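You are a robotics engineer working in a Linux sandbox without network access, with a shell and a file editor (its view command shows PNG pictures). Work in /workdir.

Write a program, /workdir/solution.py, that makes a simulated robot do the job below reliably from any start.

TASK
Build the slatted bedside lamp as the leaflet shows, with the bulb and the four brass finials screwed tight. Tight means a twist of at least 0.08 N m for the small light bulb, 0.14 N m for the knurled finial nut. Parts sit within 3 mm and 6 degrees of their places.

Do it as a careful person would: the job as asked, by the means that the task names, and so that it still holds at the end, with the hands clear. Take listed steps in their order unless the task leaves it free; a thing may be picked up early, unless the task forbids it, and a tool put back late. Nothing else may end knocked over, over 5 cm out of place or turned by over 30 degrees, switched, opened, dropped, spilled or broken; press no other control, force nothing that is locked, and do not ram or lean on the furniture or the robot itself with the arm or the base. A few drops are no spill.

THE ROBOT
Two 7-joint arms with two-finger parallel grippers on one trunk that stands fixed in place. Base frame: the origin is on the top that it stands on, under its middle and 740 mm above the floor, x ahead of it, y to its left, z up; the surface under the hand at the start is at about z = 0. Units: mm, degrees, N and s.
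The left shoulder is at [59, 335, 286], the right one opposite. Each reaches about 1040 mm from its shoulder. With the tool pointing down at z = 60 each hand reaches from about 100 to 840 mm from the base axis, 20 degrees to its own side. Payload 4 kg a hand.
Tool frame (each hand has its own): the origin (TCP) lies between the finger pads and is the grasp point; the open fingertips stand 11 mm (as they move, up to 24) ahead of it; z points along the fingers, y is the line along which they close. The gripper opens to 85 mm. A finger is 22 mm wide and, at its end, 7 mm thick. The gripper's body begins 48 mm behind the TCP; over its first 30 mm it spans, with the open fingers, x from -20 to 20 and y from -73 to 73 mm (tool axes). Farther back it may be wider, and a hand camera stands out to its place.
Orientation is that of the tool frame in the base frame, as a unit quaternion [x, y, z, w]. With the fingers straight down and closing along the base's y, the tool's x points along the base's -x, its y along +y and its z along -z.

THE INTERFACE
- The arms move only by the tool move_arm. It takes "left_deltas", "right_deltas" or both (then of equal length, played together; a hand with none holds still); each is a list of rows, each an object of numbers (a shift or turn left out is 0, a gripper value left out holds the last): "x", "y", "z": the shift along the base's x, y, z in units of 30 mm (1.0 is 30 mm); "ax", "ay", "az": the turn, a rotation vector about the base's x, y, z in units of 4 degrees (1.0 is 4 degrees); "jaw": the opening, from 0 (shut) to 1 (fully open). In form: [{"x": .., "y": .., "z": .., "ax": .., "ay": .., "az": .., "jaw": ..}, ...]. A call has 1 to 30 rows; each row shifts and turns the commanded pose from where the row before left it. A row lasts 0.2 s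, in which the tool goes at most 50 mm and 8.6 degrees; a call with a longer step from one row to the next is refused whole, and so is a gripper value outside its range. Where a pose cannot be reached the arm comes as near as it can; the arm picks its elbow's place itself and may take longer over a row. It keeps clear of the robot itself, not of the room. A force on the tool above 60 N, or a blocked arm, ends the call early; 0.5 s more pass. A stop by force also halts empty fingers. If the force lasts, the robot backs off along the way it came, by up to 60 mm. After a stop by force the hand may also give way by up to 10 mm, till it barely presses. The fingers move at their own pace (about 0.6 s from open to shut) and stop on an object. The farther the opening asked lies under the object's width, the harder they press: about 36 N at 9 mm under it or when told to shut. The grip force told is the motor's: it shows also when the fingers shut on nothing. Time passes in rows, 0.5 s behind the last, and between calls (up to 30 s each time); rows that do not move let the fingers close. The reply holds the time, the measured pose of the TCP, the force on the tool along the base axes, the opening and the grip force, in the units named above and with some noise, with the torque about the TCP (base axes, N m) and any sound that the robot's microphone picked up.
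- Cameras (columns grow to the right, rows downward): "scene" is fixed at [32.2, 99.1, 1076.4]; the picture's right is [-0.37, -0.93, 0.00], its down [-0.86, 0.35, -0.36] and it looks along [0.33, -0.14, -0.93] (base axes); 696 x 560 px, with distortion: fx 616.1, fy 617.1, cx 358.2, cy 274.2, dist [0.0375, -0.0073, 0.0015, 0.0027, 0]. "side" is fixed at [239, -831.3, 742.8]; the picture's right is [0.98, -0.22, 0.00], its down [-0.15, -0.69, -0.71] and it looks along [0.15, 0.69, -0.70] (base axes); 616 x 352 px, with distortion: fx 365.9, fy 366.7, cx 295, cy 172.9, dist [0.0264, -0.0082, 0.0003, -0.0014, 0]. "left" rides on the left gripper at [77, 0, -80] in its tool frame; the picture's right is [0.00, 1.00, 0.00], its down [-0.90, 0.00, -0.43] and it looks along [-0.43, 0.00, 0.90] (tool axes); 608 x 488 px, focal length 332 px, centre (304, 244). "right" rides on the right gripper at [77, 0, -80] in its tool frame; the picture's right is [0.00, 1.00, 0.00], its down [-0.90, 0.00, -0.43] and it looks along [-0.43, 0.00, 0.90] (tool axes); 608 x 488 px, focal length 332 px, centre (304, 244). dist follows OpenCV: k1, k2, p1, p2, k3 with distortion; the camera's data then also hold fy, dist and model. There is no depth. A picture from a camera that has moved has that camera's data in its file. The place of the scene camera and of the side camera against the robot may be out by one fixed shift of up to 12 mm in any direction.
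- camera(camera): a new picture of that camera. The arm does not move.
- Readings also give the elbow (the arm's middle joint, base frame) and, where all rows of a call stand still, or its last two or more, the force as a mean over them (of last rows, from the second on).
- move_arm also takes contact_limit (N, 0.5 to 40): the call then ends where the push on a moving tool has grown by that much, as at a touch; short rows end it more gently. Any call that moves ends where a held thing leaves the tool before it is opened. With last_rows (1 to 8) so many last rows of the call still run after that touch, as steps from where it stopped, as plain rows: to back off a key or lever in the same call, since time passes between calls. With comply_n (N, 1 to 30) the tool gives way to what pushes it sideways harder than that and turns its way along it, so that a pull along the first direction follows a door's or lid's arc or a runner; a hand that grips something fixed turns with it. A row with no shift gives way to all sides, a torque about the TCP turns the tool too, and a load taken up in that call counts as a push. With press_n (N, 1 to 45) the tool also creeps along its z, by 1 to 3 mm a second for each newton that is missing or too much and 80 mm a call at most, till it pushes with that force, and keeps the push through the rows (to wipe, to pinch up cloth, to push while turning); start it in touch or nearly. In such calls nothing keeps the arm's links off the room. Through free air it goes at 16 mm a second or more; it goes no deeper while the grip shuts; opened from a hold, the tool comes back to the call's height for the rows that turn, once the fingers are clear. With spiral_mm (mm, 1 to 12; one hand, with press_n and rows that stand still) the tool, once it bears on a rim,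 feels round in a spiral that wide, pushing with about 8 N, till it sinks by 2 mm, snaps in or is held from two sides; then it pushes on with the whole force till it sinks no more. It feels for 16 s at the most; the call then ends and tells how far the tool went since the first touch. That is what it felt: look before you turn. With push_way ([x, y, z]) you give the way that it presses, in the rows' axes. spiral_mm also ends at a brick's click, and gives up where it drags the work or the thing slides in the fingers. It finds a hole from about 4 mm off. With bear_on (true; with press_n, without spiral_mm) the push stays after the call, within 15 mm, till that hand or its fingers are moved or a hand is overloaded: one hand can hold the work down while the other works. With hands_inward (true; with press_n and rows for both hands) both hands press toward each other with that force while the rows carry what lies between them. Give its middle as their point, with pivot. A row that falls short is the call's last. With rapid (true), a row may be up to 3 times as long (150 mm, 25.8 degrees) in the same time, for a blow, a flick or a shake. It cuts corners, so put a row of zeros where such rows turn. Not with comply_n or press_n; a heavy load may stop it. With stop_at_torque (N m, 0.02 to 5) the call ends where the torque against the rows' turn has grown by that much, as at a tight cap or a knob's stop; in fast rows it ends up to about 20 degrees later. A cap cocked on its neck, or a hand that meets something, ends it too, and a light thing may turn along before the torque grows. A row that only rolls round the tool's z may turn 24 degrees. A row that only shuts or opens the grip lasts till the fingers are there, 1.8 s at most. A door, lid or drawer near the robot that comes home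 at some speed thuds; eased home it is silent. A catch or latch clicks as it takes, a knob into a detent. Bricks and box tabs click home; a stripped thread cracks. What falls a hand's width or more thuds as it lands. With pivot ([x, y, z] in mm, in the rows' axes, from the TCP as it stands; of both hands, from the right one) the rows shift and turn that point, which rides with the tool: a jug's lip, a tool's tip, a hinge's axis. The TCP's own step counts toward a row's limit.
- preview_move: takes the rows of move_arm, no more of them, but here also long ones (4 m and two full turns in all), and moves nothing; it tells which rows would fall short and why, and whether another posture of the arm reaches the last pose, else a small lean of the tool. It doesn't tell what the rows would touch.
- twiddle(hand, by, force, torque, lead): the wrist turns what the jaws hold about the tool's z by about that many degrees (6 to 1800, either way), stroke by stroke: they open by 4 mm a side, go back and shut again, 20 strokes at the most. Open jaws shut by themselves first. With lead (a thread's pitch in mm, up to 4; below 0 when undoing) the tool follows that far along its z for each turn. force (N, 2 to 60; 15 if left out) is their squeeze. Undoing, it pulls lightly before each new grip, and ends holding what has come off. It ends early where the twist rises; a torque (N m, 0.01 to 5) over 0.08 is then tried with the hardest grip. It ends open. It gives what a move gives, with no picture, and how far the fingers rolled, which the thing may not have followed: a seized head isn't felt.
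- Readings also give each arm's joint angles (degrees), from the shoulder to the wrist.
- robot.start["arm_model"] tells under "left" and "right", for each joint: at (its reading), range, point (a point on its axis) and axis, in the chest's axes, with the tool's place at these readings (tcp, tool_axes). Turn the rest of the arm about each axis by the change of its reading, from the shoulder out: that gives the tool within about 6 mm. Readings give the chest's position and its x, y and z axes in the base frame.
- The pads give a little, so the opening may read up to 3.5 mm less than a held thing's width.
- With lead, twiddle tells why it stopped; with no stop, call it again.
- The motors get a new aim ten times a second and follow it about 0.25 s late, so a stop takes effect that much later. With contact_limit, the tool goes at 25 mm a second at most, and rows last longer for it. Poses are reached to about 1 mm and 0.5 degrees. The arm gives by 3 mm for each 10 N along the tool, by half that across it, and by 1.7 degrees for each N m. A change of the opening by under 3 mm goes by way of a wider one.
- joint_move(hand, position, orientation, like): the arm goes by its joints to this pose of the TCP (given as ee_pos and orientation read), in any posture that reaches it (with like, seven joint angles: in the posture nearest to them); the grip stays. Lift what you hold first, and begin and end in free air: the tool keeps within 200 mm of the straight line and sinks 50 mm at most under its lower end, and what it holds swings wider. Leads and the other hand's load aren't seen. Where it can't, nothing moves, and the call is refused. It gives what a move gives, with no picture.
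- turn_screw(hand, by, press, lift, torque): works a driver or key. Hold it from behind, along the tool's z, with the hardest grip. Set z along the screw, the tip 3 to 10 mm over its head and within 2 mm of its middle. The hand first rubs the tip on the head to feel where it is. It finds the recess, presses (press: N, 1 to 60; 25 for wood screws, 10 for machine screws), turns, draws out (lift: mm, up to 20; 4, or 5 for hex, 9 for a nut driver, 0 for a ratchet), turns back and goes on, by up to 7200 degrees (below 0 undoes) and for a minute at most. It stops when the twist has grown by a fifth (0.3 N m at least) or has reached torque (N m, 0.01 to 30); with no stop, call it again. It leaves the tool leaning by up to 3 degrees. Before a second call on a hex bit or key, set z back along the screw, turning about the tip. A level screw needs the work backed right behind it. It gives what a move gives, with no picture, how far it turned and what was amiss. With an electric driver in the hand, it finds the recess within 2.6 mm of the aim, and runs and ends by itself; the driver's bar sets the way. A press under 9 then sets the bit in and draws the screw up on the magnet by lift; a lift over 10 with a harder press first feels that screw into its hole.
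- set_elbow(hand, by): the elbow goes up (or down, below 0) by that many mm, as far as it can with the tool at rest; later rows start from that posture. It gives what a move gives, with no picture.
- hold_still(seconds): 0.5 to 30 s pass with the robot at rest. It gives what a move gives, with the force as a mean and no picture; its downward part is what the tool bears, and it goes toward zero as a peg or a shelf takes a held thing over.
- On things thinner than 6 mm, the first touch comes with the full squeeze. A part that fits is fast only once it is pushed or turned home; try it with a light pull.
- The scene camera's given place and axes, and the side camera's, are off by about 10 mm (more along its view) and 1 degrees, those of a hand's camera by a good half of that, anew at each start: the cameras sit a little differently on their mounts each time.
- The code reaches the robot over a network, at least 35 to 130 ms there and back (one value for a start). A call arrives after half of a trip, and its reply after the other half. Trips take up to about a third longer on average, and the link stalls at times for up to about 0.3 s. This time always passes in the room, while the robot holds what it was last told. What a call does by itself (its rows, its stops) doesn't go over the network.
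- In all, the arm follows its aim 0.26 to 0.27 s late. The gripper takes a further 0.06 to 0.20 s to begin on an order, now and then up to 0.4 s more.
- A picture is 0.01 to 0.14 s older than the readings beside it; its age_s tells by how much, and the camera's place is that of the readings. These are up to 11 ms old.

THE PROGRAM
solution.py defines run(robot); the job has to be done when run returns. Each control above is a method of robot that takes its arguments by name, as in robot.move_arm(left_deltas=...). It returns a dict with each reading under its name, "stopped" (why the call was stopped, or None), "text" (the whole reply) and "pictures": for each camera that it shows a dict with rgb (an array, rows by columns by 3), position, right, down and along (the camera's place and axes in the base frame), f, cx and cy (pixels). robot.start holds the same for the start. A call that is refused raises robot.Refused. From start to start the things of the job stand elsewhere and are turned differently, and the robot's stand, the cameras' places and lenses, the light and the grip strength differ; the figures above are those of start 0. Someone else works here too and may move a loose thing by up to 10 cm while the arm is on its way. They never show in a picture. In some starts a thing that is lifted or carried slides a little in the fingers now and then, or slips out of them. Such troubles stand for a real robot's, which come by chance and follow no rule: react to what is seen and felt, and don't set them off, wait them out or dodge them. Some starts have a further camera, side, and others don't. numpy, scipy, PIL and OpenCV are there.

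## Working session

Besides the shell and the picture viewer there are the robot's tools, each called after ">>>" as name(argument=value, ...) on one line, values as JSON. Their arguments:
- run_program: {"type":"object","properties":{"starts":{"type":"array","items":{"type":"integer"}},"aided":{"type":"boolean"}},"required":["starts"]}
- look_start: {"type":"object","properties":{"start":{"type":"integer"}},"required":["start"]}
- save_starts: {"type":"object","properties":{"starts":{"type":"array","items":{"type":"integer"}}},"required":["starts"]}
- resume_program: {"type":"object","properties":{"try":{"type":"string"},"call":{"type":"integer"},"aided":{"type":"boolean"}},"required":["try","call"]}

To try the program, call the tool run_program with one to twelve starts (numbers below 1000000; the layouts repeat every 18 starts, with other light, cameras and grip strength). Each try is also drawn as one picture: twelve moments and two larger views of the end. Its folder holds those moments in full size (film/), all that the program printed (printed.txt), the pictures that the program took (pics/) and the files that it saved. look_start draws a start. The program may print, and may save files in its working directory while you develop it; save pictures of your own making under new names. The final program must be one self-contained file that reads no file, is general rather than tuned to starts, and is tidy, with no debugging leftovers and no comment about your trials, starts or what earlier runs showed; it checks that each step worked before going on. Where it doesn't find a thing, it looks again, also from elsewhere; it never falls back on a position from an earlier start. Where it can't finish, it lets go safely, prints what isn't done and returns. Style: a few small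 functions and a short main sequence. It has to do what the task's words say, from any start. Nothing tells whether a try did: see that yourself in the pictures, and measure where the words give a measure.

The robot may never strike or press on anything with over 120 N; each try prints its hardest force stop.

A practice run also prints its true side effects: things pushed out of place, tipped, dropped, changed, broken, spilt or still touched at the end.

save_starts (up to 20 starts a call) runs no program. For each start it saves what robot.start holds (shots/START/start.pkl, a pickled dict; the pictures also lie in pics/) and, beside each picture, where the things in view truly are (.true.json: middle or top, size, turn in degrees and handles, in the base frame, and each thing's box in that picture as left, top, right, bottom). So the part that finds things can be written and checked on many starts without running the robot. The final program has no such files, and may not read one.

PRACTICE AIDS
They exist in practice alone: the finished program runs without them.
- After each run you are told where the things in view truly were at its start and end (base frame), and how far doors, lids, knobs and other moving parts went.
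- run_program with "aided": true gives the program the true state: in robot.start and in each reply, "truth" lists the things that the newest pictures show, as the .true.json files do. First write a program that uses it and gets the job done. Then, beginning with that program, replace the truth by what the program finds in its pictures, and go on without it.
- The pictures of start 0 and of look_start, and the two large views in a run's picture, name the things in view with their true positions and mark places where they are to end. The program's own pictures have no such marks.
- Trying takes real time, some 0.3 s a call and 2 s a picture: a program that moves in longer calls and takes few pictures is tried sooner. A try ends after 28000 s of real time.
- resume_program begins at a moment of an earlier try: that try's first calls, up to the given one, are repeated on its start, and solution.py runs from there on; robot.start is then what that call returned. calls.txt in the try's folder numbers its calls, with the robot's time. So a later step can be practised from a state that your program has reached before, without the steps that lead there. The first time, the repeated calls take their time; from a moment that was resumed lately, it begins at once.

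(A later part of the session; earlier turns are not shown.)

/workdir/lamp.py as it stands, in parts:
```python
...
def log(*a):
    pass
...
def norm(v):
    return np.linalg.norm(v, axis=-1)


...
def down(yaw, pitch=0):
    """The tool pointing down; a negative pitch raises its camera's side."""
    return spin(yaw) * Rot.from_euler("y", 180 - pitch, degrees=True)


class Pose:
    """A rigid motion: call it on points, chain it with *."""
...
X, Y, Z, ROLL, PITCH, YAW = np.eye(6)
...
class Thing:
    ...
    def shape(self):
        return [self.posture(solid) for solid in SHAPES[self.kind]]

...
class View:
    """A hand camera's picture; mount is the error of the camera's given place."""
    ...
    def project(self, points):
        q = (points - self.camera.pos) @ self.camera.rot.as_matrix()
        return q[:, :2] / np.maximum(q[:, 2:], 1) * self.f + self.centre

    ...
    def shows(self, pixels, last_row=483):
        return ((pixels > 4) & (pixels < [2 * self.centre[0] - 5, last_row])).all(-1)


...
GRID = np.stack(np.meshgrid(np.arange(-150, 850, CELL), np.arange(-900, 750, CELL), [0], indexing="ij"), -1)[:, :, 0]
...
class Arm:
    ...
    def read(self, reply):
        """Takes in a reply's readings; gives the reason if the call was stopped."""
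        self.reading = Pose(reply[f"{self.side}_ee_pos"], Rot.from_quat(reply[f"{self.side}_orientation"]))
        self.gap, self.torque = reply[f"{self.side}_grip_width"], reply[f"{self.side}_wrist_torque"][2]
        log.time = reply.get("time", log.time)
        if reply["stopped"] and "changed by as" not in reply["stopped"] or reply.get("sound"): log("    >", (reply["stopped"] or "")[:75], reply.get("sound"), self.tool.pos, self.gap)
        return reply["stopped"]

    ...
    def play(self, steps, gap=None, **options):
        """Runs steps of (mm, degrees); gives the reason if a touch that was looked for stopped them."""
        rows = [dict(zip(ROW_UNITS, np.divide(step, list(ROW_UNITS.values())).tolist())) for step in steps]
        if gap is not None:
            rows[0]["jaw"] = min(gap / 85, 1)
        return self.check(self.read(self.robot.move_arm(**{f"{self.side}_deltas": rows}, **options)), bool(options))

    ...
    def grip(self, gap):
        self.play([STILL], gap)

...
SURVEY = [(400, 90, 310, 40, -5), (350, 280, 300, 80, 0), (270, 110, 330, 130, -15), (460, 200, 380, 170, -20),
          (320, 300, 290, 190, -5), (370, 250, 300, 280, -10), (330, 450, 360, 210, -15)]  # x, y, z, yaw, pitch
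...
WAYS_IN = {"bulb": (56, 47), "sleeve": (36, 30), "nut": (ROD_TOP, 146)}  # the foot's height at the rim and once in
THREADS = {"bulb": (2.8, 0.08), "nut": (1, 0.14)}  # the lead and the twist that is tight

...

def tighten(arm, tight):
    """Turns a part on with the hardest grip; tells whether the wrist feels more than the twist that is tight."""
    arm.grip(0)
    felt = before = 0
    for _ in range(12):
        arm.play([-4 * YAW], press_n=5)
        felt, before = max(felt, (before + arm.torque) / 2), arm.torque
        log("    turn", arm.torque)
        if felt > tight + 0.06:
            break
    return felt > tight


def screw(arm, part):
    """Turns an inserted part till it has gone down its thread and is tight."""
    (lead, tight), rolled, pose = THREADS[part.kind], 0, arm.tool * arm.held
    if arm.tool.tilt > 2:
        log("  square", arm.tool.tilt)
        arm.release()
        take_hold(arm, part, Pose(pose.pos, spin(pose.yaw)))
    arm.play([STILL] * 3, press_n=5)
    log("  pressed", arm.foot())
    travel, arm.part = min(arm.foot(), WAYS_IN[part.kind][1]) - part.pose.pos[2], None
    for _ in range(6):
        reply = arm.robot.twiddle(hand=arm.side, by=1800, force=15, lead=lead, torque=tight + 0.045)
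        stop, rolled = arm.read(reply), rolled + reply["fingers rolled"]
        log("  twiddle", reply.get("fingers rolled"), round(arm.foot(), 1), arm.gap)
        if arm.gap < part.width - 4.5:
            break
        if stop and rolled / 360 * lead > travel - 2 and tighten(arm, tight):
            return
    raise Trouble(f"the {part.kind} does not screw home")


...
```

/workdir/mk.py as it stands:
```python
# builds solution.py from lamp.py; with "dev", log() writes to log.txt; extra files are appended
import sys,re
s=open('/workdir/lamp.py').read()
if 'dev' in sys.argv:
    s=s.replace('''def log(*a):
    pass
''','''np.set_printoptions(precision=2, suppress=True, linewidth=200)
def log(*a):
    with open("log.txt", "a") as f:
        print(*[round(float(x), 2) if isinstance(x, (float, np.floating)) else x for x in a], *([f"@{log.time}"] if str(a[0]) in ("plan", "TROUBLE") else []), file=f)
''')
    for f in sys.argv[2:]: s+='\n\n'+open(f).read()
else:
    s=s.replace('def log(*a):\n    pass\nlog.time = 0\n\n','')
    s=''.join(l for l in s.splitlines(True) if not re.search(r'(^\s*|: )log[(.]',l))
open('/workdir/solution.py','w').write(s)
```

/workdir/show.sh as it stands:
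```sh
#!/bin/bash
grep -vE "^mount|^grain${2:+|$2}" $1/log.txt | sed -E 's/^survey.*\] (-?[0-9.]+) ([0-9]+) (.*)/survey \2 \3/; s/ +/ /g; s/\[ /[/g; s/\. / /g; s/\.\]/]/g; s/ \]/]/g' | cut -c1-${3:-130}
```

```bash
cd /workdir && python - <<'EOF'
s=open('lamp.py').read()
def rep(a,b,n=1):
    global s
    assert s.count(a)==n,(s.count(a),a)
    s=s.replace(a,b)
rep('''def tighten(arm, tight):
    """Turns a part on with the hardest grip; tells whether the wrist feels more than the twist that is tight."""
    arm.grip(0)
    felt = before = 0
    for _ in range(12):
        arm.play([-4 * YAW], press_n=5)
''','''def tighten(arm, tight, step):
    """Turns a part on with the hardest grip; tells whether the wrist feels more than the twist that is tight."""
    arm.grip(0)
    felt = before = 0
    for _ in range(12):
        arm.play([-step * YAW], press_n=5)
''')
rep('''        if felt > tight + 0.06:''','''        if felt > 1.4 * tight:''')
rep('''THREADS = {"bulb": (2.8, 0.08), "nut": (1, 0.14)}  # the lead and the twist that is tight''',
    '''THREADS = {"bulb": (2.8, 0.08, 1.5), "nut": (1, 0.14, 4)}  # the lead, the twist that is tight, a cautious turn''')
rep('''    (lead, tight), rolled, pose =''','''    (lead, tight, step), rolled, pose =''')
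rep('''tighten(arm, tight):
            return''','''tighten(arm, tight, step):
            return''')
open('lamp.py','w').write(s)
EOF
cat > t42.py <<'EOF'
from lamp import *
import json
cnt=np.zeros(GRID.shape[:2],int)
for turn in (10,):
  for sign in (1,-1):
    for x,y,z,yaw,pitch in SURVEY:
        tool=Pose([x,y*sign,z],down((yaw+turn)*sign,pitch))
        R=tool.rot.as_matrix()
        pic=dict(position=tool([77,0,-80]),right=R@[0,1,0],down=R@[-.9,0,-.43]/norm(np.array([.9,.43])),along=R@[-.43,0,.9]/norm(np.array([.9,.43])),cx=304,cy=244,f=332,rgb=np.zeros((488,608,3),np.uint8))
        v=View(pic,np.zeros(6)); cnt+=v.shows(v.project(GRID.reshape(-1,3)),280).reshape(cnt.shape)
print('    ',*[f'{int(y)//10:4d}' for y in GRID[0,::-25,1]])
for i in range(len(GRID)-1,-1,-20): print(f'{GRID[i,0,0]:4d}',*[f'{c:4d}' for c in cnt[i,::-25]])
EOF
python t42.py; python mk.py dev; cp lamp.py lamp_v6.py
```

```text
       74   67   59   52   44   37   29   22   14    7   -1   -8  -16  -23  -31  -38  -46  -53  -61  -68  -76  -83
 849    0    0    0    0    0    0    0    0    0    0    0    0    0    0    0    0    0    0    0    0    0    0
 789    0    0    0    0    0    0    0    0    0    0    0    0    0    0    0    0    0    0    0    0    0    0
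 729    0    0    1    1    1    2    3    1    2    3    2    3    2    1    3    2    1    1    1    0    0    0
 669    0    0    1    1    2    4    4    3    2    3    4    3    2    3    4    4    2    1    1    0    0    0
 609    0    0    1    2    3    4    5    5    5    4    4    4    6    4    4    4    3    2    1    0    0    0
 549    0    0    2    3    3    5    5    6    7    6    4    7    7    5    5    4    3    3    2    0    0    0
 489    0    1    2    2    3    5    6    7    8    6    6    6    8    7    6    5    3    2    2    1    0    0
 429    1    1    2    2    4    6    6    8    7    7    8    7    7    8    6    6    4    2    2    1    0    0
 369    1    1    2    2    3    4    5    5    5    6    6    5    6    5    5    4    3    2    2    1    1    0
 309    1    1    2    2    3    4    4    6    6    4    6    4    6    6    4    4    2    2    2    1    1    1
 249    1    1    2    2    2    4    5    5    6    3    4    3    6    5    5    4    2    2    2    1    1    1
 189    1    1    2    2    1    4    3    4    4    3    2    3    4    4    3    4    1    2    2    1    1    1
 129    1    1    2    1    0    2    3    4    4    2    2    2    4    4    3    2    0    1    2    1    1    0
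  69    1    1    0    0    0    1    2    2    4    2    0    2    4    2    2    1    0    0    0    1    1    0
   9    0    0    0    0    0    1    1    0    1    0    0    0    1    0    1    1    0    0    0    0    0    0
 -51    0    0    0    0    0    0    0    0    0    0    0    0    0    0    0    0    0    0    0    0    0    0
-111    0    0    0    0    0    0    0    0    0    0    0    0    0    0    0    0    0    0    0    0    0    0
```

>>> run_program(starts=[404,405,406,407,408,409,410,411,412,413,414,415])

```text
start 404: the program ran to its end; ended at 2665 s after 1180 calls; force stops 0; side effects: none; picture: runs/043_start404/film.png
truly, at the start (base frame, mm): lamp base middle [380.0, -50.0, 75.0], turned -90.0 degrees; frosted sleeve middle [517.0, -439.0, 52.0], turned 13.0 degrees; walnut slat middle [423.0, 281.0, 11.0], turned 173.0 degrees; walnut slat middle [501.0, -11.0, 11.0], turned -87.0 degrees; maple slat middle [314.0, -236.0, 11.0], turned -4.0 degrees; maple slat middle [382.0, -459.0, 11.0], turned -177.0 degrees; walnut slat middle [284.0, 79.0, 11.0], turned -175.0 degrees; walnut slat middle [329.0, 208.0, 11.0], turned 8.0 degrees; maple slat middle [574.0, -116.0, 11.0], turned 109.0 degrees; maple slat middle [290.0, -339.0, 11.0], turned 12.0 degrees; walnut slat middle [278.0, 145.0, 11.0], turned 12.0 degrees; walnut slat middle [142.0, 211.0, 11.0], turned -5.0 degrees; small light bulb middle [316.0, -178.0, 39.0], turned -25.0 degrees; knurled finial nut middle [199.0, -121.0, 11.0], turned 75.0 degrees; knurled finial nut middle [462.0, 172.0, 11.0], turned -103.0 degrees; knurled finial nut middle [257.0, 339.0, 11.0], turned 124.0 degrees
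truly, at the end (base frame, mm): lamp base middle [379.0, -51.0, 75.0], turned -99.0 degrees; frosted sleeve middle [379.0, -50.0, 82.0], turned 126.0 degrees; walnut slat middle [434.0, -60.0, 129.0], turned 81.0 degrees; walnut slat middle [434.0, -59.0, 41.0], turned 81.0 degrees; maple slat middle [388.0, 5.0, 63.0], turned -9.0 degrees; maple slat middle [389.0, 4.0, 107.0], turned 171.0 degrees; walnut slat middle [324.0, -42.0, 41.0], turned 81.0 degrees; walnut slat middle [434.0, -60.0, 85.0], turned -99.0 degrees; maple slat middle [370.0, -106.0, 63.0], turned -9.0 degrees; maple slat middle [370.0, -106.0, 107.0], turned 171.0 degrees; walnut slat middle [323.0, -41.0, 85.0], turned -99.0 degrees; walnut slat middle [323.0, -42.0, 129.0], turned 81.0 degrees; small light bulb middle [379.0, -51.0, 78.0], turned 43.0 degrees; knurled finial nut middle [333.0, 13.0, 151.0], turned 79.0 degrees; knurled finial nut middle [315.0, -97.0, 151.0], turned 146.0 degrees; knurled finial nut middle [425.0, -115.0, 151.0], turned -158.0 degrees

start 405: the program ran to its end; ended at 2010 s after 827 calls; force stops 0; side effects: none; picture: runs/043_start405/film.png
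truly, at the start (base frame, mm): lamp base middle [295.0, -103.0, 75.0], turned 113.0 degrees; frosted sleeve middle [455.0, -315.0, 52.0], turned 174.0 degrees; walnut slat middle [215.0, 429.0, 11.0], turned 94.0 degrees; walnut slat middle [475.0, 182.0, 11.0], turned 57.0 degrees; maple slat middle [273.0, -353.0, 11.0], turned 5.0 degrees; maple slat middle [305.0, -436.0, 11.0], turned -12.0 degrees; walnut slat middle [188.0, 224.0, 11.0], turned 179.0 degrees; walnut slat middle [246.0, 160.0, 11.0], turned 25.0 degrees; maple slat middle [253.0, -298.0, 11.0], turned 176.0 degrees; maple slat middle [96.0, -127.0, 11.0], turned 151.0 degrees; walnut slat middle [353.0, 306.0, 11.0], turned -89.0 degrees; walnut slat middle [441.0, -23.0, 11.0], turned -86.0 degrees; small light bulb middle [621.0, -246.0, 39.0], turned 21.0 degrees; knurled finial nut middle [518.0, 395.0, 11.0], turned -101.0 degrees; knurled finial nut middle [507.0, -71.0, 11.0], turned -135.0 degrees; knurled finial nut middle [296.0, 78.0, 11.0], turned -84.0 degrees
truly, at the end (base frame, mm): lamp base middle [295.0, -102.0, 75.0], turned 111.0 degrees; frosted sleeve middle [295.0, -103.0, 82.0], turned -173.0 degrees; walnut slat middle [242.0, -122.0, 129.0], turned 111.0 degrees; walnut slat middle [242.0, -121.0, 85.0], turned -70.0 degrees; maple slat middle [315.0, -154.0, 107.0], turned 21.0 degrees; maple slat middle [275.0, -49.0, 107.0], turned 20.0 degrees; walnut slat middle [347.0, -83.0, 85.0], turned -70.0 degrees; walnut slat middle [243.0, -122.0, 41.0], turned -69.0 degrees; maple slat middle [314.0, -155.0, 63.0], turned -159.0 degrees; maple slat middle [276.0, -50.0, 63.0], turned -159.0 degrees; walnut slat middle [347.0, -82.0, 129.0], turned -69.0 degrees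; walnut slat middle [347.0, -82.0, 41.0], turned -69.0 degrees; small light bulb middle [295.0, -102.0, 78.0], turned 31.0 degrees; knurled finial nut middle [328.0, -30.0, 151.0], turned 152.0 degrees; knurled finial nut middle [262.0, -174.0, 151.0], turned 161.0 degrees; knurled finial nut middle [223.0, -69.0, 151.0], turned -164.0 degrees

start 406: the program ran to its end; ended at 1815 s after 701 calls; force stops 0; side effects: none; picture: runs/043_start406/film.png
truly, at the start (base frame, mm): lamp base middle [394.0, -101.0, 75.0], turned 179.0 degrees; frosted sleeve middle [364.0, -259.0, 52.0], turned 177.0 degrees; walnut slat middle [219.0, 275.0, 11.0], turned 45.0 degrees; walnut slat middle [369.0, 260.0, 11.0], turned 89.0 degrees; maple slat middle [272.0, -549.0, 11.0], turned 116.0 degrees; maple slat middle [252.0, -351.0, 11.0], turned -159.0 degrees; walnut slat middle [225.0, 84.0, 11.0], turned 2.0 degrees; walnut slat middle [452.0, 163.0, 11.0], turned -60.0 degrees; maple slat middle [602.0, -207.0, 11.0], turned 171.0 degrees; maple slat middle [559.0, -352.0, 11.0], turned 48.0 degrees; walnut slat middle [329.0, 34.0, 11.0], turned -4.0 degrees; walnut slat middle [205.0, -138.0, 11.0], turned 60.0 degrees; small light bulb middle [526.0, -37.0, 39.0], turned -160.0 degrees; knurled finial nut middle [423.0, 274.0, 11.0], turned 67.0 degrees; knurled finial nut middle [436.0, 56.0, 11.0], turned 132.0 degrees; knurled finial nut middle [516.0, -103.0, 11.0], turned 118.0 degrees
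truly, at the end (base frame, mm): lamp base middle [394.0, -102.0, 75.0], turned 180.0 degrees; frosted sleeve middle [394.0, -103.0, 82.0], turned 153.0 degrees; walnut slat middle [394.0, -158.0, 129.0], turned 0.0 degrees; walnut slat middle [394.0, -46.0, 129.0], turned 180.0 degrees; maple slat middle [338.0, -102.0, 107.0], turned -90.0 degrees; maple slat middle [450.0, -103.0, 63.0], turned 90.0 degrees; walnut slat middle [394.0, -158.0, 85.0], turned 0.0 degrees; walnut slat middle [394.0, -47.0, 85.0], turned 0.0 degrees; maple slat middle [338.0, -102.0, 63.0], turned -90.0 degrees; maple slat middle [451.0, -102.0, 107.0], turned 90.0 degrees; walnut slat middle [395.0, -46.0, 41.0], turned 0.0 degrees; walnut slat middle [394.0, -158.0, 41.0], turned 179.0 degrees; small light bulb middle [394.0, -102.0, 78.0], turned 159.0 degrees; knurled finial nut middle [338.0, -46.0, 151.0], turned -44.0 degrees; knurled finial nut middle [450.0, -158.0, 151.0], turned 55.0 degrees; knurled finial nut middle [338.0, -158.0, 151.0], turned 114.0 degrees

start 407: the program ran to its end; ended at 2119 s after 888 calls; force stops 0; side effects: none; picture: runs/043_start407/film.png
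truly, at the start (base frame, mm): lamp base middle [380.0, -50.0, 75.0], turned -90.0 degrees; frosted sleeve middle [547.0, -381.0, 52.0], turned 99.0 degrees; walnut slat middle [400.0, 311.0, 11.0], turned -179.0 degrees; walnut slat middle [226.0, 327.0, 11.0], turned -144.0 degrees; maple slat middle [283.0, -417.0, 11.0], turned -72.0 degrees; maple slat middle [444.0, -427.0, 11.0], turned -111.0 degrees; walnut slat middle [302.0, 247.0, 11.0], turned 0.0 degrees; walnut slat middle [310.0, 178.0, 11.0], turned -7.0 degrees; maple slat middle [191.0, -266.0, 11.0], turned 173.0 degrees; maple slat middle [305.0, -196.0, 11.0], turned -11.0 degrees; walnut slat middle [297.0, 128.0, 11.0], turned -5.0 degrees; walnut slat middle [186.0, -22.0, 11.0], turned -62.0 degrees; small light bulb middle [514.0, -113.0, 39.0], turned -156.0 degrees; knurled finial nut middle [406.0, 97.0, 11.0], turned 116.0 degrees; knurled finial nut middle [492.0, 195.0, 11.0], turned 29.0 degrees; knurled finial nut middle [243.0, 80.0, 11.0], turned 42.0 degrees
truly, at the end (base frame, mm): lamp base middle [380.0, -51.0, 75.0], turned -90.0 degrees; frosted sleeve middle [380.0, -51.0, 82.0], turned 105.0 degrees; walnut slat middle [435.0, -52.0, 129.0], turned 90.0 degrees; walnut slat middle [323.0, -51.0, 129.0], turned -90.0 degrees; maple slat middle [379.0, -107.0, 107.0], turned 180.0 degrees; maple slat middle [380.0, 5.0, 107.0], turned 180.0 degrees; walnut slat middle [435.0, -52.0, 85.0], turned -91.0 degrees; walnut slat middle [324.0, -51.0, 85.0], turned -90.0 degrees; maple slat middle [379.0, -107.0, 63.0], turned 179.0 degrees; maple slat middle [380.0, 4.0, 63.0], turned -1.0 degrees; walnut slat middle [436.0, -52.0, 41.0], turned -91.0 degrees; walnut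 slat middle [324.0, -52.0, 41.0], turned -90.0 degrees; small light bulb middle [380.0, -51.0, 78.0], turned -124.0 degrees; knurled finial nut middle [324.0, 5.0, 151.0], turned 115.0 degrees; knurled finial nut middle [435.0, -108.0, 151.0], turned -49.0 degrees; knurled finial nut middle [323.0, -107.0, 151.0], turned 20.0 degrees

start 408: the program ran to its end; ended at 2070 s after 843 calls; force stops 0; side effects: none; picture: runs/043_start408/film.png
truly, at the start (base frame, mm): lamp base middle [268.0, -140.0, 75.0], turned 90.0 degrees; frosted sleeve middle [571.0, -388.0, 52.0], turned -134.0 degrees; walnut slat middle [398.0, 316.0, 11.0], turned 39.0 degrees; walnut slat middle [216.0, 141.0, 11.0], turned 2.0 degrees; maple slat middle [408.0, -580.0, 11.0], turned 180.0 degrees; maple slat middle [203.0, -400.0, 11.0], turned 169.0 degrees; walnut slat middle [257.0, 210.0, 11.0], turned -13.0 degrees; walnut slat middle [299.0, 98.0, 11.0], turned -5.0 degrees; maple slat middle [573.0, -288.0, 11.0], turned 179.0 degrees; maple slat middle [375.0, -299.0, 11.0], turned -166.0 degrees; walnut slat middle [287.0, 34.0, 11.0], turned 4.0 degrees; walnut slat middle [328.0, -28.0, 11.0], turned -4.0 degrees; small light bulb middle [513.0, -148.0, 39.0], turned 149.0 degrees; knurled finial nut middle [409.0, -104.0, 11.0], turned 162.0 degrees; knurled finial nut middle [415.0, -153.0, 11.0], turned 160.0 degrees; knurled finial nut middle [423.0, 157.0, 11.0], turned -93.0 degrees
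truly, at the end (base frame, mm): lamp base middle [239.0, -157.0, 75.0], turned 84.0 degrees; frosted sleeve middle [240.0, -157.0, 82.0], turned -53.0 degrees; walnut slat middle [183.0, -150.0, 129.0], turned -96.0 degrees; walnut slat middle [294.0, -163.0, 85.0], turned 84.0 degrees; maple slat middle [245.0, -101.0, 107.0], turned 174.0 degrees; maple slat middle [233.0, -212.0, 63.0], turned -6.0 degrees; walnut slat middle [294.0, -162.0, 129.0], turned 84.0 degrees; walnut slat middle [183.0, -151.0, 85.0], turned -96.0 degrees; maple slat middle [233.0, -213.0, 107.0], turned 174.0 degrees; maple slat middle [245.0, -101.0, 63.0], turned 174.0 degrees; walnut slat middle [184.0, -151.0, 41.0], turned -96.0 degrees; walnut slat middle [294.0, -163.0, 41.0], turned -96.0 degrees; small light bulb middle [239.0, -157.0, 78.0], turned 124.0 degrees; knurled finial nut middle [189.0, -95.0, 151.0], turned 90.0 degrees; knurled finial nut middle [177.0, -206.0, 151.0], turned 36.0 degrees; knurled finial nut middle [301.0, -107.0, 151.0], turned 151.0 degrees

start 409: the program ran to its end; ended at 1915 s after 714 calls; force stops 0; side effects: none; picture: runs/043_start409/film.png
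truly, at the start (base frame, mm): lamp base middle [359.0, -43.0, 75.0], turned -71.0 degrees; frosted sleeve middle [562.0, -346.0, 52.0], turned -24.0 degrees; walnut slat middle [429.0, 397.0, 11.0], turned 11.0 degrees; walnut slat middle [402.0, 302.0, 11.0], turned -19.0 degrees; maple slat middle [236.0, -424.0, 11.0], turned -137.0 degrees; maple slat middle [171.0, -224.0, 11.0], turned 81.0 degrees; walnut slat middle [516.0, 133.0, 11.0], turned -109.0 degrees; walnut slat middle [326.0, 236.0, 11.0], turned -173.0 degrees; maple slat middle [575.0, -178.0, 11.0], turned -42.0 degrees; maple slat middle [336.0, -244.0, 11.0], turned -132.0 degrees; walnut slat middle [240.0, 143.0, 11.0], turned -2.0 degrees; walnut slat middle [178.0, -17.0, 11.0], turned 112.0 degrees; small light bulb middle [538.0, -58.0, 39.0], turned -64.0 degrees; knurled finial nut middle [470.0, 236.0, 11.0], turned 168.0 degrees; knurled finial nut middle [219.0, 240.0, 11.0], turned -159.0 degrees; knurled finial nut middle [286.0, 325.0, 11.0], turned -41.0 degrees
truly, at the end (base frame, mm): lamp base middle [360.0, -43.0, 75.0], turned -72.0 degrees; frosted sleeve middle [360.0, -43.0, 82.0], turned 3.0 degrees; walnut slat middle [307.0, -61.0, 129.0], turned -72.0 degrees; walnut slat middle [413.0, -26.0, 129.0], turned -72.0 degrees; maple slat middle [342.0, 10.0, 107.0], turned 18.0 degrees; maple slat middle [377.0, -96.0, 107.0], turned 18.0 degrees; walnut slat middle [306.0, -60.0, 85.0], turned -71.0 degrees; walnut slat middle [412.0, -26.0, 85.0], turned 108.0 degrees; maple slat middle [377.0, -96.0, 63.0], turned 18.0 degrees; maple slat middle [343.0, 10.0, 63.0], turned -162.0 degrees; walnut slat middle [307.0, -61.0, 41.0], turned -72.0 degrees; walnut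 slat middle [413.0, -25.0, 41.0], turned 109.0 degrees; small light bulb middle [360.0, -43.0, 78.0], turned -58.0 degrees; knurled finial nut middle [324.0, -114.0, 151.0], turned 88.0 degrees; knurled finial nut middle [431.0, -78.0, 151.0], turned 116.0 degrees; knurled finial nut middle [395.0, 28.0, 151.0], turned 149.0 degrees

start 410: the program ran to its end; ended at 1895 s after 740 calls; force stops 0; side effects: none; picture: runs/043_start410/film.png
truly, at the start (base frame, mm): lamp base middle [382.0, 40.0, 75.0], turned 172.0 degrees; frosted sleeve middle [147.0, -199.0, 52.0], turned 163.0 degrees; walnut slat middle [357.0, 438.0, 11.0], turned -175.0 degrees; walnut slat middle [402.0, 370.0, 11.0], turned 0.0 degrees; maple slat middle [316.0, -135.0, 11.0], turned -42.0 degrees; maple slat middle [368.0, -343.0, 11.0], turned -62.0 degrees; walnut slat middle [277.0, 275.0, 11.0], turned 1.0 degrees; walnut slat middle [283.0, 202.0, 11.0], turned 19.0 degrees; maple slat middle [196.0, 65.0, 11.0], turned 83.0 degrees; maple slat middle [410.0, -162.0, 11.0], turned -83.0 degrees; walnut slat middle [539.0, 321.0, 11.0], turned 82.0 degrees; walnut slat middle [553.0, -3.0, 11.0], turned -63.0 degrees; small light bulb middle [524.0, -262.0, 39.0], turned 58.0 degrees; knurled finial nut middle [195.0, 460.0, 11.0], turned 0.0 degrees; knurled finial nut middle [396.0, 294.0, 11.0], turned 127.0 degrees; knurled finial nut middle [424.0, 180.0, 11.0], turned -167.0 degrees
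truly, at the end (base frame, mm): lamp base middle [377.0, 39.0, 75.0], turned 167.0 degrees; frosted sleeve middle [376.0, 40.0, 82.0], turned -144.0 degrees; walnut slat middle [364.0, -15.0, 129.0], turned 167.0 degrees; walnut slat middle [389.0, 93.0, 129.0], turned -13.0 degrees; maple slat middle [322.0, 51.0, 63.0], turned 77.0 degrees; maple slat middle [322.0, 51.0, 107.0], turned 77.0 degrees; walnut slat middle [364.0, -16.0, 85.0], turned -13.0 degrees; walnut slat middle [364.0, -16.0, 41.0], turned -13.0 degrees; maple slat middle [431.0, 27.0, 63.0], turned 77.0 degrees; maple slat middle [431.0, 27.0, 107.0], turned -103.0 degrees; walnut slat middle [388.0, 94.0, 85.0], turned -13.0 degrees; walnut slat middle [389.0, 94.0, 41.0], turned -13.0 degrees; small light bulb middle [377.0, 39.0, 78.0], turned 125.0 degrees; knurled finial nut middle [334.0, 106.0, 151.0], turned -116.0 degrees; knurled finial nut middle [444.0, 81.0, 151.0], turned 92.0 degrees; knurled finial nut middle [310.0, -3.0, 151.0], turned 115.0 degrees

start 411: the program ran to its end; ended at 1946 s after 794 calls; force stops 0; side effects: none; picture: runs/043_start411/film.png
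truly, at the start (base frame, mm): lamp base middle [352.0, -87.0, 75.0], turned 4.0 degrees; frosted sleeve middle [413.0, -378.0, 52.0], turned -59.0 degrees; walnut slat middle [395.0, 195.0, 11.0], turned 176.0 degrees; walnut slat middle [423.0, 360.0, 11.0], turned -169.0 degrees; maple slat middle [575.0, -345.0, 11.0], turned -159.0 degrees; maple slat middle [272.0, -290.0, 11.0], turned -162.0 degrees; walnut slat middle [269.0, 290.0, 11.0], turned -166.0 degrees; walnut slat middle [535.0, -78.0, 11.0], turned 175.0 degrees; maple slat middle [177.0, -27.0, 11.0], turned 81.0 degrees; maple slat middle [193.0, -411.0, 11.0], turned 2.0 degrees; walnut slat middle [348.0, 146.0, 11.0], turned 7.0 degrees; walnut slat middle [319.0, 66.0, 11.0], turned -17.0 degrees; small light bulb middle [570.0, -236.0, 39.0], turned 91.0 degrees; knurled finial nut middle [520.0, 238.0, 11.0], turned 72.0 degrees; knurled finial nut middle [190.0, 230.0, 11.0], turned 89.0 degrees; knurled finial nut middle [520.0, 65.0, 11.0], turned -148.0 degrees
truly, at the end (base frame, mm): lamp base middle [351.0, -89.0, 75.0], turned 4.0 degrees; frosted sleeve middle [351.0, -88.0, 82.0], turned -49.0 degrees; walnut slat middle [355.0, -144.0, 85.0], turned -176.0 degrees; walnut slat middle [348.0, -33.0, 129.0], turned -176.0 degrees; maple slat middle [295.0, -92.0, 107.0], turned -86.0 degrees; maple slat middle [295.0, -92.0, 63.0], turned 94.0 degrees; walnut slat middle [354.0, -144.0, 129.0], turned -176.0 degrees; walnut slat middle [347.0, -33.0, 41.0], turned -176.0 degrees; maple slat middle [406.0, -85.0, 63.0], turned -86.0 degrees; maple slat middle [407.0, -84.0, 107.0], turned -86.0 degrees; walnut slat middle [348.0, -33.0, 85.0], turned 4.0 degrees; walnut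 slat middle [355.0, -144.0, 41.0], turned 4.0 degrees; small light bulb middle [351.0, -89.0, 78.0], turned 82.0 degrees; knurled finial nut middle [410.0, -141.0, 151.0], turned 13.0 degrees; knurled finial nut middle [298.0, -148.0, 151.0], turned -14.0 degrees; knurled finial nut middle [291.0, -36.0, 151.0], turned 153.0 degrees

start 412: the program ran to its end; ended at 1847 s after 720 calls; force stops 0; side effects: none; picture: runs/043_start412/film.png
truly, at the start (base frame, mm): lamp base middle [379.0, -194.0, 75.0], turned 43.0 degrees; frosted sleeve middle [244.0, -558.0, 52.0], turned -151.0 degrees; walnut slat middle [253.0, 276.0, 11.0], turned 178.0 degrees; walnut slat middle [146.0, 133.0, 11.0], turned 147.0 degrees; maple slat middle [482.0, -537.0, 11.0], turned 2.0 degrees; maple slat middle [295.0, -422.0, 11.0], turned -16.0 degrees; walnut slat middle [424.0, 137.0, 11.0], turned 89.0 degrees; walnut slat middle [305.0, 103.0, 11.0], turned -24.0 degrees; maple slat middle [330.0, -345.0, 11.0], turned 3.0 degrees; maple slat middle [576.0, -263.0, 11.0], turned 106.0 degrees; walnut slat middle [364.0, 24.0, 11.0], turned 6.0 degrees; walnut slat middle [285.0, -45.0, 11.0], turned -178.0 degrees; small light bulb middle [537.0, -450.0, 39.0], turned 18.0 degrees; knurled finial nut middle [472.0, 126.0, 11.0], turned -10.0 degrees; knurled finial nut middle [341.0, 344.0, 11.0], turned 119.0 degrees; knurled finial nut middle [455.0, -36.0, 11.0], turned 162.0 degrees
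truly, at the end (base frame, mm): lamp base middle [379.0, -194.0, 75.0], turned 43.0 degrees; frosted sleeve middle [379.0, -194.0, 82.0], turned -58.0 degrees; walnut slat middle [341.0, -152.0, 129.0], turned -137.0 degrees; walnut slat middle [416.0, -235.0, 129.0], turned 43.0 degrees; maple slat middle [419.0, -155.0, 107.0], turned -47.0 degrees; maple slat middle [338.0, -231.0, 107.0], turned -47.0 degrees; walnut slat middle [417.0, -235.0, 85.0], turned 43.0 degrees; walnut slat middle [340.0, -153.0, 85.0], turned -137.0 degrees; maple slat middle [420.0, -155.0, 63.0], turned -47.0 degrees; maple slat middle [338.0, -232.0, 63.0], turned 133.0 degrees; walnut slat middle [341.0, -152.0, 41.0], turned -137.0 degrees; walnut slat middle [417.0, -235.0, 41.0], turned -137.0 degrees; small light bulb middle [379.0, -194.0, 78.0], turned 68.0 degrees; knurled finial nut middle [299.0, -191.0, 151.0], turned -74.0 degrees; knurled finial nut middle [458.0, -196.0, 151.0], turned -8.0 degrees; knurled finial nut middle [381.0, -114.0, 151.0], turned 140.0 degrees

start 413: the program ran to its end; ended at 2004 s after 806 calls; force stops 0; side effects: none; picture: runs/043_start413/film.png
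truly, at the start (base frame, mm): lamp base middle [358.0, -283.0, 75.0], turned -1.0 degrees; frosted sleeve middle [554.0, -567.0, 52.0], turned -81.0 degrees; walnut slat middle [445.0, 205.0, 11.0], turned 124.0 degrees; walnut slat middle [243.0, 89.0, 11.0], turned -11.0 degrees; maple slat middle [145.0, -508.0, 11.0], turned -34.0 degrees; maple slat middle [263.0, -656.0, 11.0], turned 52.0 degrees; walnut slat middle [310.0, 226.0, 11.0], turned 96.0 degrees; walnut slat middle [357.0, -13.0, 11.0], turned -2.0 degrees; maple slat middle [257.0, -410.0, 11.0], turned -1.0 degrees; maple slat middle [318.0, -489.0, 11.0], turned 23.0 degrees; walnut slat middle [294.0, -147.0, 11.0], turned 12.0 degrees; walnut slat middle [181.0, -67.0, 11.0], turned -11.0 degrees; small light bulb middle [494.0, -367.0, 39.0], turned 16.0 degrees; knurled finial nut middle [487.0, -100.0, 11.0], turned -15.0 degrees; knurled finial nut middle [370.0, 27.0, 11.0], turned 58.0 degrees; knurled finial nut middle [499.0, 8.0, 11.0], turned 12.0 degrees
truly, at the end (base frame, mm): lamp base middle [353.0, -281.0, 75.0], turned -2.0 degrees; frosted sleeve middle [353.0, -280.0, 82.0], turned -58.0 degrees; walnut slat middle [354.0, -226.0, 129.0], turned -2.0 degrees; walnut slat middle [354.0, -225.0, 85.0], turned -2.0 degrees; maple slat middle [409.0, -283.0, 107.0], turned -92.0 degrees; maple slat middle [297.0, -279.0, 107.0], turned -92.0 degrees; walnut slat middle [352.0, -337.0, 129.0], turned -2.0 degrees; walnut slat middle [351.0, -337.0, 41.0], turned -2.0 degrees; maple slat middle [409.0, -283.0, 63.0], turned 88.0 degrees; maple slat middle [297.0, -280.0, 63.0], turned 88.0 degrees; walnut slat middle [354.0, -225.0, 41.0], turned -1.0 degrees; walnut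 slat middle [351.0, -337.0, 85.0], turned -1.0 degrees; small light bulb middle [353.0, -281.0, 78.0], turned 1.0 degrees; knurled finial nut middle [407.0, -339.0, 151.0], turned -83.0 degrees; knurled finial nut middle [410.0, -227.0, 151.0], turned -25.0 degrees; knurled finial nut middle [298.0, -223.0, 151.0], turned -62.0 degrees

start 414: the program ran to its end; ended at 2009 s after 763 calls; force stops 0; side effects: none; picture: runs/043_start414/film.png
truly, at the start (base frame, mm): lamp base middle [299.0, -106.0, 75.0], turned -91.0 degrees; frosted sleeve middle [419.0, -409.0, 52.0], turned -51.0 degrees; walnut slat middle [261.0, 276.0, 11.0], turned 2.0 degrees; walnut slat middle [370.0, 118.0, 11.0], turned -2.0 degrees; maple slat middle [206.0, -358.0, 11.0], turned 3.0 degrees; maple slat middle [324.0, -504.0, 11.0], turned -21.0 degrees; walnut slat middle [358.0, 232.0, 11.0], turned 2.0 degrees; walnut slat middle [496.0, 304.0, 11.0], turned -93.0 degrees; maple slat middle [180.0, -222.0, 11.0], turned 1.0 degrees; maple slat middle [406.0, -240.0, 11.0], turned -12.0 degrees; walnut slat middle [252.0, 372.0, 11.0], turned -149.0 degrees; walnut slat middle [227.0, 37.0, 11.0], turned -26.0 degrees; small light bulb middle [620.0, -190.0, 39.0], turned -113.0 degrees; knurled finial nut middle [436.0, -175.0, 11.0], turned 123.0 degrees; knurled finial nut middle [494.0, -160.0, 11.0], turned 107.0 degrees; knurled finial nut middle [447.0, 187.0, 11.0], turned -140.0 degrees
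truly, at the end (base frame, mm): lamp base middle [297.0, -111.0, 75.0], turned -92.0 degrees; frosted sleeve middle [298.0, -110.0, 82.0], turned 55.0 degrees; walnut slat middle [353.0, -112.0, 85.0], turned 89.0 degrees; walnut slat middle [241.0, -109.0, 41.0], turned -92.0 degrees; maple slat middle [296.0, -167.0, 107.0], turned -1.0 degrees; maple slat middle [299.0, -55.0, 107.0], turned -1.0 degrees; walnut slat middle [241.0, -109.0, 85.0], turned -92.0 degrees; walnut slat middle [352.0, -112.0, 129.0], turned -92.0 degrees; maple slat middle [299.0, -54.0, 63.0], turned -2.0 degrees; maple slat middle [295.0, -166.0, 63.0], turned 179.0 degrees; walnut slat middle [241.0, -109.0, 129.0], turned 89.0 degrees; walnut slat middle [352.0, -112.0, 41.0], turned -92.0 degrees; small light bulb middle [297.0, -111.0, 78.0], turned -122.0 degrees; knurled finial nut middle [239.0, -165.0, 150.0], turned 43.0 degrees; knurled finial nut middle [351.0, -168.0, 151.0], turned 59.0 degrees; knurled finial nut middle [354.0, -56.0, 151.0], turned 121.0 degrees

start 415: the program ran to its end; ended at 1963 s after 782 calls; force stops 0; side effects: none; picture: runs/043_start415/film.png
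truly, at the start (base frame, mm): lamp base middle [350.0, 71.0, 75.0], turned -14.0 degrees; frosted sleeve middle [421.0, -327.0, 52.0], turned -82.0 degrees; walnut slat middle [434.0, 472.0, 11.0], turned -87.0 degrees; walnut slat middle [204.0, 384.0, 11.0], turned 176.0 degrees; maple slat middle [246.0, -182.0, 11.0], turned 174.0 degrees; maple slat middle [455.0, -221.0, 11.0], turned 12.0 degrees; walnut slat middle [245.0, 314.0, 11.0], turned 178.0 degrees; walnut slat middle [516.0, 482.0, 11.0], turned 99.0 degrees; maple slat middle [217.0, 33.0, 11.0], turned 84.0 degrees; maple slat middle [321.0, -117.0, 11.0], turned 172.0 degrees; walnut slat middle [260.0, 245.0, 11.0], turned 2.0 degrees; walnut slat middle [492.0, 78.0, 11.0], turned 90.0 degrees; small light bulb middle [305.0, -330.0, 39.0], turned 136.0 degrees; knurled finial nut middle [511.0, 224.0, 11.0], turned 31.0 degrees; knurled finial nut middle [438.0, 324.0, 11.0], turned -107.0 degrees; knurled finial nut middle [172.0, 24.0, 11.0], turned 8.0 degrees
truly, at the end (base frame, mm): lamp base middle [350.0, 71.0, 75.0], turned -17.0 degrees; frosted sleeve middle [350.0, 72.0, 82.0], turned -9.0 degrees; walnut slat middle [367.0, 124.0, 129.0], turned 163.0 degrees; walnut slat middle [366.0, 124.0, 85.0], turned 162.0 degrees; maple slat middle [404.0, 54.0, 107.0], turned 73.0 degrees; maple slat middle [296.0, 88.0, 107.0], turned 73.0 degrees; walnut slat middle [333.0, 18.0, 85.0], turned 163.0 degrees; walnut slat middle [334.0, 17.0, 129.0], turned -17.0 degrees; maple slat middle [296.0, 87.0, 63.0], turned -107.0 degrees; maple slat middle [403.0, 55.0, 63.0], turned -107.0 degrees; walnut slat middle [333.0, 18.0, 41.0], turned -17.0 degrees; walnut slat middle [366.0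, 124.0, 41.0], turned 163.0 degrees; small light bulb middle [350.0, 71.0, 78.0], turned 154.0 degrees; knurled finial nut middle [387.0, 1.0, 151.0], turned 53.0 degrees; knurled finial nut middle [420.0, 108.0, 151.0], turned -144.0 degrees; knurled finial nut middle [280.0, 34.0, 151.0], turned -7.0 degrees
```

```bash
cd /workdir; cat > drift.py <<'EOF'
import sys,re,glob
import numpy as np
for d in sorted(glob.glob(sys.argv[1])):
    L=open(d+'/log.txt').read().splitlines(); prev=None; out=[]; since=[]; plan=''
    for l in L:
        if l.startswith('plan'): plan=l.split()[1]
        m=re.match(r'\s+lamp \[\s*(\S+)\s+(\S+?)\s*\] (\S+) (\S+)',l)
        if m:
            p=np.array([float(x) for x in m.groups()[:3]])
            if prev is not None and (np.hypot(*(p-prev)[:2])>2.5 or abs(p-prev)[2]>1.6): out.append(f"{plan}{(p-prev).round(0)}{'S' if any('spiral' in s for s in since) else ''}L{sum('lower' in s for s in since)}")
            prev=p; since=[]
        else: since.append(l)
    print(d[-3:],' '.join(out))
    print('    T:',[l[8:] for l in L if l.startswith('TROUBLE')])
    print('    t:',''.join('|' if 'pressed' in l else l.split()[1]+' ' for l in L if re.match(r'\s+(turn|pressed)',l)))
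EOF
python drift.py 'runs/043*'; ls runs/043_start404/film; ls runs/043_start404/pics | tail -3
```

```text
404 bulb[ -0.   1. 357.]L1 sleeve[-0. -3. -5.]L0
    T: ['a part slipped out of the fingers @275.2', 'the slat has shifted in the fingers @589.2', 'a part slipped out of the fingers @1777.3']
    t: |0.11 0.14 |0.13 0.16 0.1 0.16 0.16 0.17 0.18 0.29 |0.28 0.28 |0.2 0.19 0.24 |0.17 0.23 
405 bulb[-0.  1. -2.]L1
    T: ['a part slipped out of the fingers @459.0']
    t: |0.17 0.13 |0.25 0.3 |0.2 0.27 |0.27 0.36 |0.19 0.18 0.24 
406 
    T: []
    t: |0.15 0.17 |0.17 0.19 0.2 0.18 0.16 0.17 0.14 0.1 0.09 0.07 0.09 0.06 |0.17 0.16 0.15 0.15 0.18 0.13 0.13 0.07 0.09 0.07 0.09 0.01 |0.26 0.24 |0.18 0.19 0.18 0.22 
407 bulb[  0.   0. 360.]L1 maple[  -0.   -0. -360.]L2 walnut[ -0.   0. 360.]L3 walnut[   1.    1. -360.]L1 walnut[ -0.  -0. 360.]L2 nut[  -1.    1. -360.]L1 nut[  1.  -2. 360.]L0
    T: ['a part slipped out of the fingers @440.7', 'a part slipped out of the fingers @815.1']
    t: |0.18 0.17 |0.17 0.18 0.24 |0.19 0.21 |0.15 0.17 0.23 |0.23 0.12 0.14 0.13 0.05 0.05 0.16 0.2 0.26 
408 nut[   1.   -1. -358.]SL1 nut[-29. -15. 352.]L1 nut[ 2. -4.  0.]SL1
    T: ["the lamp is out of this arm's reach @1208.8"]
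    t: |0.15 0.12 |0.2 0.19 0.14 0.12 0.18 0.23 |0.2 0.28 |0.24 0.27 |0.15 0.15 0.09 0.13 0.18 0.28 
409 
    T: []
    t: |0.14 0.15 |0.17 0.21 0.2 |0.2 0.22 |0.23 0.22 |0.23 0.21 
410 nut[-5. -1. -4.]SL1
    T: []
    t: |0.15 0.14 |0.23 0.17 |0.17 0.21 0.2 |0.16 0.18 0.13 0.16 0.11 0.13 0.15 0.06 0.07 0.07 0.07 0.09 |0.17 0.21 0.14 0.19 0.11 0.08 0.06 -0.11 0.07 0.08 0.21 0.18 
411 
    T: []
    t: |0.19 0.16 |0.2 0.17 0.17 0.13 0.11 0.04 0.05 -0.04 0.08 0.09 0.21 0.15 |0.22 0.14 0.19 0.1 0.1 0.11 0.12 0.09 0.06 0.03 0.07 0.04 |0.16 0.2 0.24 |0.22 0.21 
412 
    T: []
    t: |0.13 0.17 |0.18 0.29 |0.17 0.21 0.14 0.23 0.2 |0.08 0.03 0.08 0.14 0.16 0.22 0.23 |0.19 0.3 
413 nut[-4. -2. -1.]SL1
    T: []
    t: |0.11 0.16 |0.23 0.19 |0.22 0.21 |0.15 0.08 0.08 0.14 0.16 0.17 0.21 0.24 |0.22 0.2 
414 nut[-3. -4.  0.]SL1
    T: []
    t: |0.15 0.18 |0.15 0.28 |0.11 0.12 0.17 0.07 0.16 0.14 0.17 0.12 0.18 0.17 0.21 0.16 |0.19 0.2 0.21 |0.2 0.15 0.18 0.21 0.24 
415 bulb[-1.  1. -2.]L1
    T: []
    t: |0.72 |0.25 0.31 |0.14 0.11 0.09 0.13 0.17 0.19 0.24 |0.21 0.32 |0.13 0.08 0.13 0.2 0.2 
00_0s.png
01_49s.png
02_99s.png
03_255s.png
04_396s.png
05_543s.png
06_840s.png
07_1092s.png
08_1393s.png
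09_1842s.png
10_2151s.png
11_2665s.png
979_left.png
990_left.json
990_left.png
```

```bash
cd /workdir && ./show.sh runs/043_start408 "turn " 170 | awk '/plan nut/{f=1} f' | head -75; echo ....; ./show.sh runs/043_start404 "turn " 170 | sed -n 16,62p
```

```text
plan nut [409 -104] left -229 True 21 [0 0 28] 0 11.46 @915.5
 seen True [-0.31 -0.97] 0.12 1.0
 seen True [-0.19 -0.19] 0.15 0.97
 at [0.52 0.21 -0.23]
 held 21.5 [-0.65 -0.87] 0.0 0.65
 lamp [267.81 -138.98] 88.19 0.77
 slide 21.5 [0 0 0.24] 0.0 0.68 [0.94 -0.53 0.28]
 lined [-0.28 0.01] [-0.39 -0.15 0.05] 152.49
 lower 142 151.2
 > stopped in row 3 (left hand): it sank and bears again, or is held from two None [212.64 -82.93 173.48] 21.5
 spiral 146.4
 in [-1.95 0.33] 88
 pressed 146.39
 twiddle 910.0 144.2 32.2
 twiddle 900.0 142.7 32.2
 > the twist at the wrist rose to the torque asked for None [212.14 -80.53 168.58] 31.6
 twiddle 322.0 141.5 31.6
 lamp [266.99 -138.22] 88.34 0.64
 check 1 [0.32 1.71 -7.4] 0.92
plan nut [416 -154] right -151 True 8 [0 0 28] 0 25.03 @1141.2
 seen True [-0.64 1.25] 0.17 0.98
 seen True [-0.21 0.1] -0.37 0.85
 at [-1.13 0.2 0.19]
 held 22.0 [0.35 0.65] 0.0 0.81
 lamp [265.22 -137.8] 88.27 0.67
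 slide 22.0 [-0 -0 -0.14] 0.0 0.78 [-0.09 -0.43 -0.03]
 lined [-0.69 0.05] [0.18 0.33 -0.08] 153.09
 lower 142 149.3
 spiral 145.49
 in [7.04 5.11] -182
 lamp [266.32 -139.09] -269.23 0.11
 searched [236.41 -153.33] 83.26 0.69
TROUBLE the lamp is out of this arm's reach @1208.8
 aside [150 30 0] -180.0 38.11
 slide 22.0 [0 0 -0.52] 0.0 0.96 [0.08 -0.26 -0.22]
 lower -6 0.4
survey 4 []
 inspect nut [151 29 11] 4 False [150 29 11] 0 0.85
plan nut [150 29] left -210 True 8 [0 0 28] 0 37.24 @1350.0
 seen True [1.33 0.91] 0.37 0.97
 seen True [0.58 -0.26] 0.14 0.93
 at [0.46 0.03 0.86]
 held 21.2 [0.15 0.12] 0.0 0.58
 lamp [237.54 -153.87] 83.23 0.79
 slide 21.2 [0 0 -0.35] 0.0 0.96 [0.79 -0.54 0.07]
 lined [0.22 0.15] [0.05 -0.05 0.15] 153.8
 lower 142 145.5
 in [-1.12 0.97] 83
 pressed 145.5
 twiddle 890.0 143.0 31.9
 twiddle 900.0 141.5 31.9
 > the twist at the wrist rose to the torque asked for None [175.09 -202.64 168.37] 31.9
 twiddle 373.0 141.1 31.9
 lamp [237.32 -153.71] 83.15 0.72
 check 1 [-0.98 0.44 -9.93] 0.92
plan nut [447 2] left -224 True 9 [0 0 28] 0 75.35 @1589.1
 seen True [0.17 -1.73] 0.15 1.0
 seen True [-0.16 0.04] 0.33 1.0
 at [0.15 -0.56 -0.18]
 held 21.8 [-0.33 -0.49] 0.0 0.65
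 lamp [237.17 -153.95] 83.21 0.78
 slide 21.8 [0 0 -0.28] 0.0 1.0 [0.87 -0.82 0.37]
 lined [0.32 -0.14] [0.21 -0.18 -0.24] 152.67
 lower 142 150.7
 spiral 145.47
 in [-2.5 -2.27] 83
 pressed 145.47
 twiddle 870.0 143.8 32.3
 twiddle 910.0 142.2 31.9
 > the twist at the wrist rose to the torque asked for None [288.57 -219.72 168.27] 31.9
 twiddle 372.0 141.4 31.9
 lamp [239.42 -157.68] 83.63 0.69
 check 1 [-0.84 -0.96 -3.48] 0.98
plan nut [423 156] left -203 True 8 [0 0 28] 0 74.49 @1830.5
 seen True [-0.12 -0.92] -0.44 1.0
....
 lamp [378.72 -47.6] 86.77 0.31
 searched [378.54 -49.32] 81.35 0.89
 check 1 [-0.13 -0.05 -0.92] 1.0
plan sleeve [516 -438] right -198 True 8 [0 0 100] 0 267.73 @250.5
 seen False [-0.34 -0.24] 0.0 0.99
 seen False [-0.06 -0.1] 0.0 1.0
 at [-0.19 -0.53 -0.15]
 held 58.3 [-0.42 0.53] 0.0 0.99
 > stopped in row 5 (right hand): the held thing left the tool; the commanded None [516.3 -438.89 200.55] 50.6
TROUBLE a part slipped out of the fingers @275.2
survey 16 []
 inspect sleeve [516 -439 52] 5 False [516 -439 52] 0 0.96
plan sleeve [516 -439] right -195 True 8 [0 0 100] 0 269.35 @397.8
 seen False [-0.43 -0.27] 0.0 0.99
 seen False [-0.16 0.21] 0.0 0.99
 at [0.04 0.68 1.03]
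 held 57.9 [-0.14 -0.26] 0.0 0.99
 lamp [378.55 -50.13] 81.37 0.89
 slide 56.7 [0 0 0.5] 0.0 0.63 [0.12 -0.06 0.06]
 lined [1.19 0.43] [-0.21 -0.14 -0.03] 38.68
 lower 26 31.6
 in [0.07 0.46] -99
 lamp [378.62 -49.92] 81.35 0.88
 check 1 [-0.76 0.02 -0.5] 1.0
plan walnut [500 -11] right -87 False 104 [-30 0 30] 0 8.6 @449.6
 seen True [0.28 -1.12] -0.02 1.0
 seen True [-0.17 0.26] -0.01 1.0
 at [0.07 0.32 0.15]
 held 16.0 [-0.09 -0.04] 0.07 0.94
 aside [540 -300 0] 45.0 40.11
 slide 16.0 [0 -0 0.48] 0.0 0.44 [-0.15 0.2 -0.07]
 lower -6 0.1
plan walnut [539 -299] right -135 True 9 [0 0 30] 0 27.51 @492.4
 seen True [-0.97 0.96] -0.02 0.97
 seen False [-0.16 -0.29] 0.01 0.99
 at [1.07 -0.4 0.04]
 held 15.9 [-0.53 -0.4] 0.1 0.86
 lamp [378.46 -50.02] 81.34 0.91
 slide 15.9 [-0 0 -2.42] 0.0 0.84 [-0.05 0.46 -0.21]
 lined [0.26 0.43] [0.37 -0.16 -0] 152.74
 lower 130 149.9
 lower 130 135.8
 lower 130 128.8
 lower 90.7 90.9
 lamp [378.53 -49.88] 81.36 0.85
 check 1 [0.65 0.54 -0.33] 0.79
plan walnut [282 79] left -175 True 12 [10 0 30] 0 25.41 @550.3
```

```bash
cd /workdir && cat > ends.py <<'EOF'
# the last hand picture of each try, side by side
import sys,glob,cv2,numpy as np
ims=[]
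for d in sorted(glob.glob(sys.argv[1])):
    p=sorted(glob.glob(d+'/pics/*.png'),key=lambda f:int(f.split('/')[-1].split('_')[0]))[-1]
    im=cv2.imread(p)[0:300,130:480].copy(); cv2.putText(im,d[-3:],(5,22),0,0.8,(0,0,255),2); ims.append(im)
while len(ims)%4: ims.append(0*ims[0])
cv2.imwrite(sys.argv[2],np.vstack([np.hstack(ims[i:i+4]) for i in range(0,len(ims),4)]))
EOF
python ends.py 'runs/043*' v/e43.png
```

```text
(no output)
```

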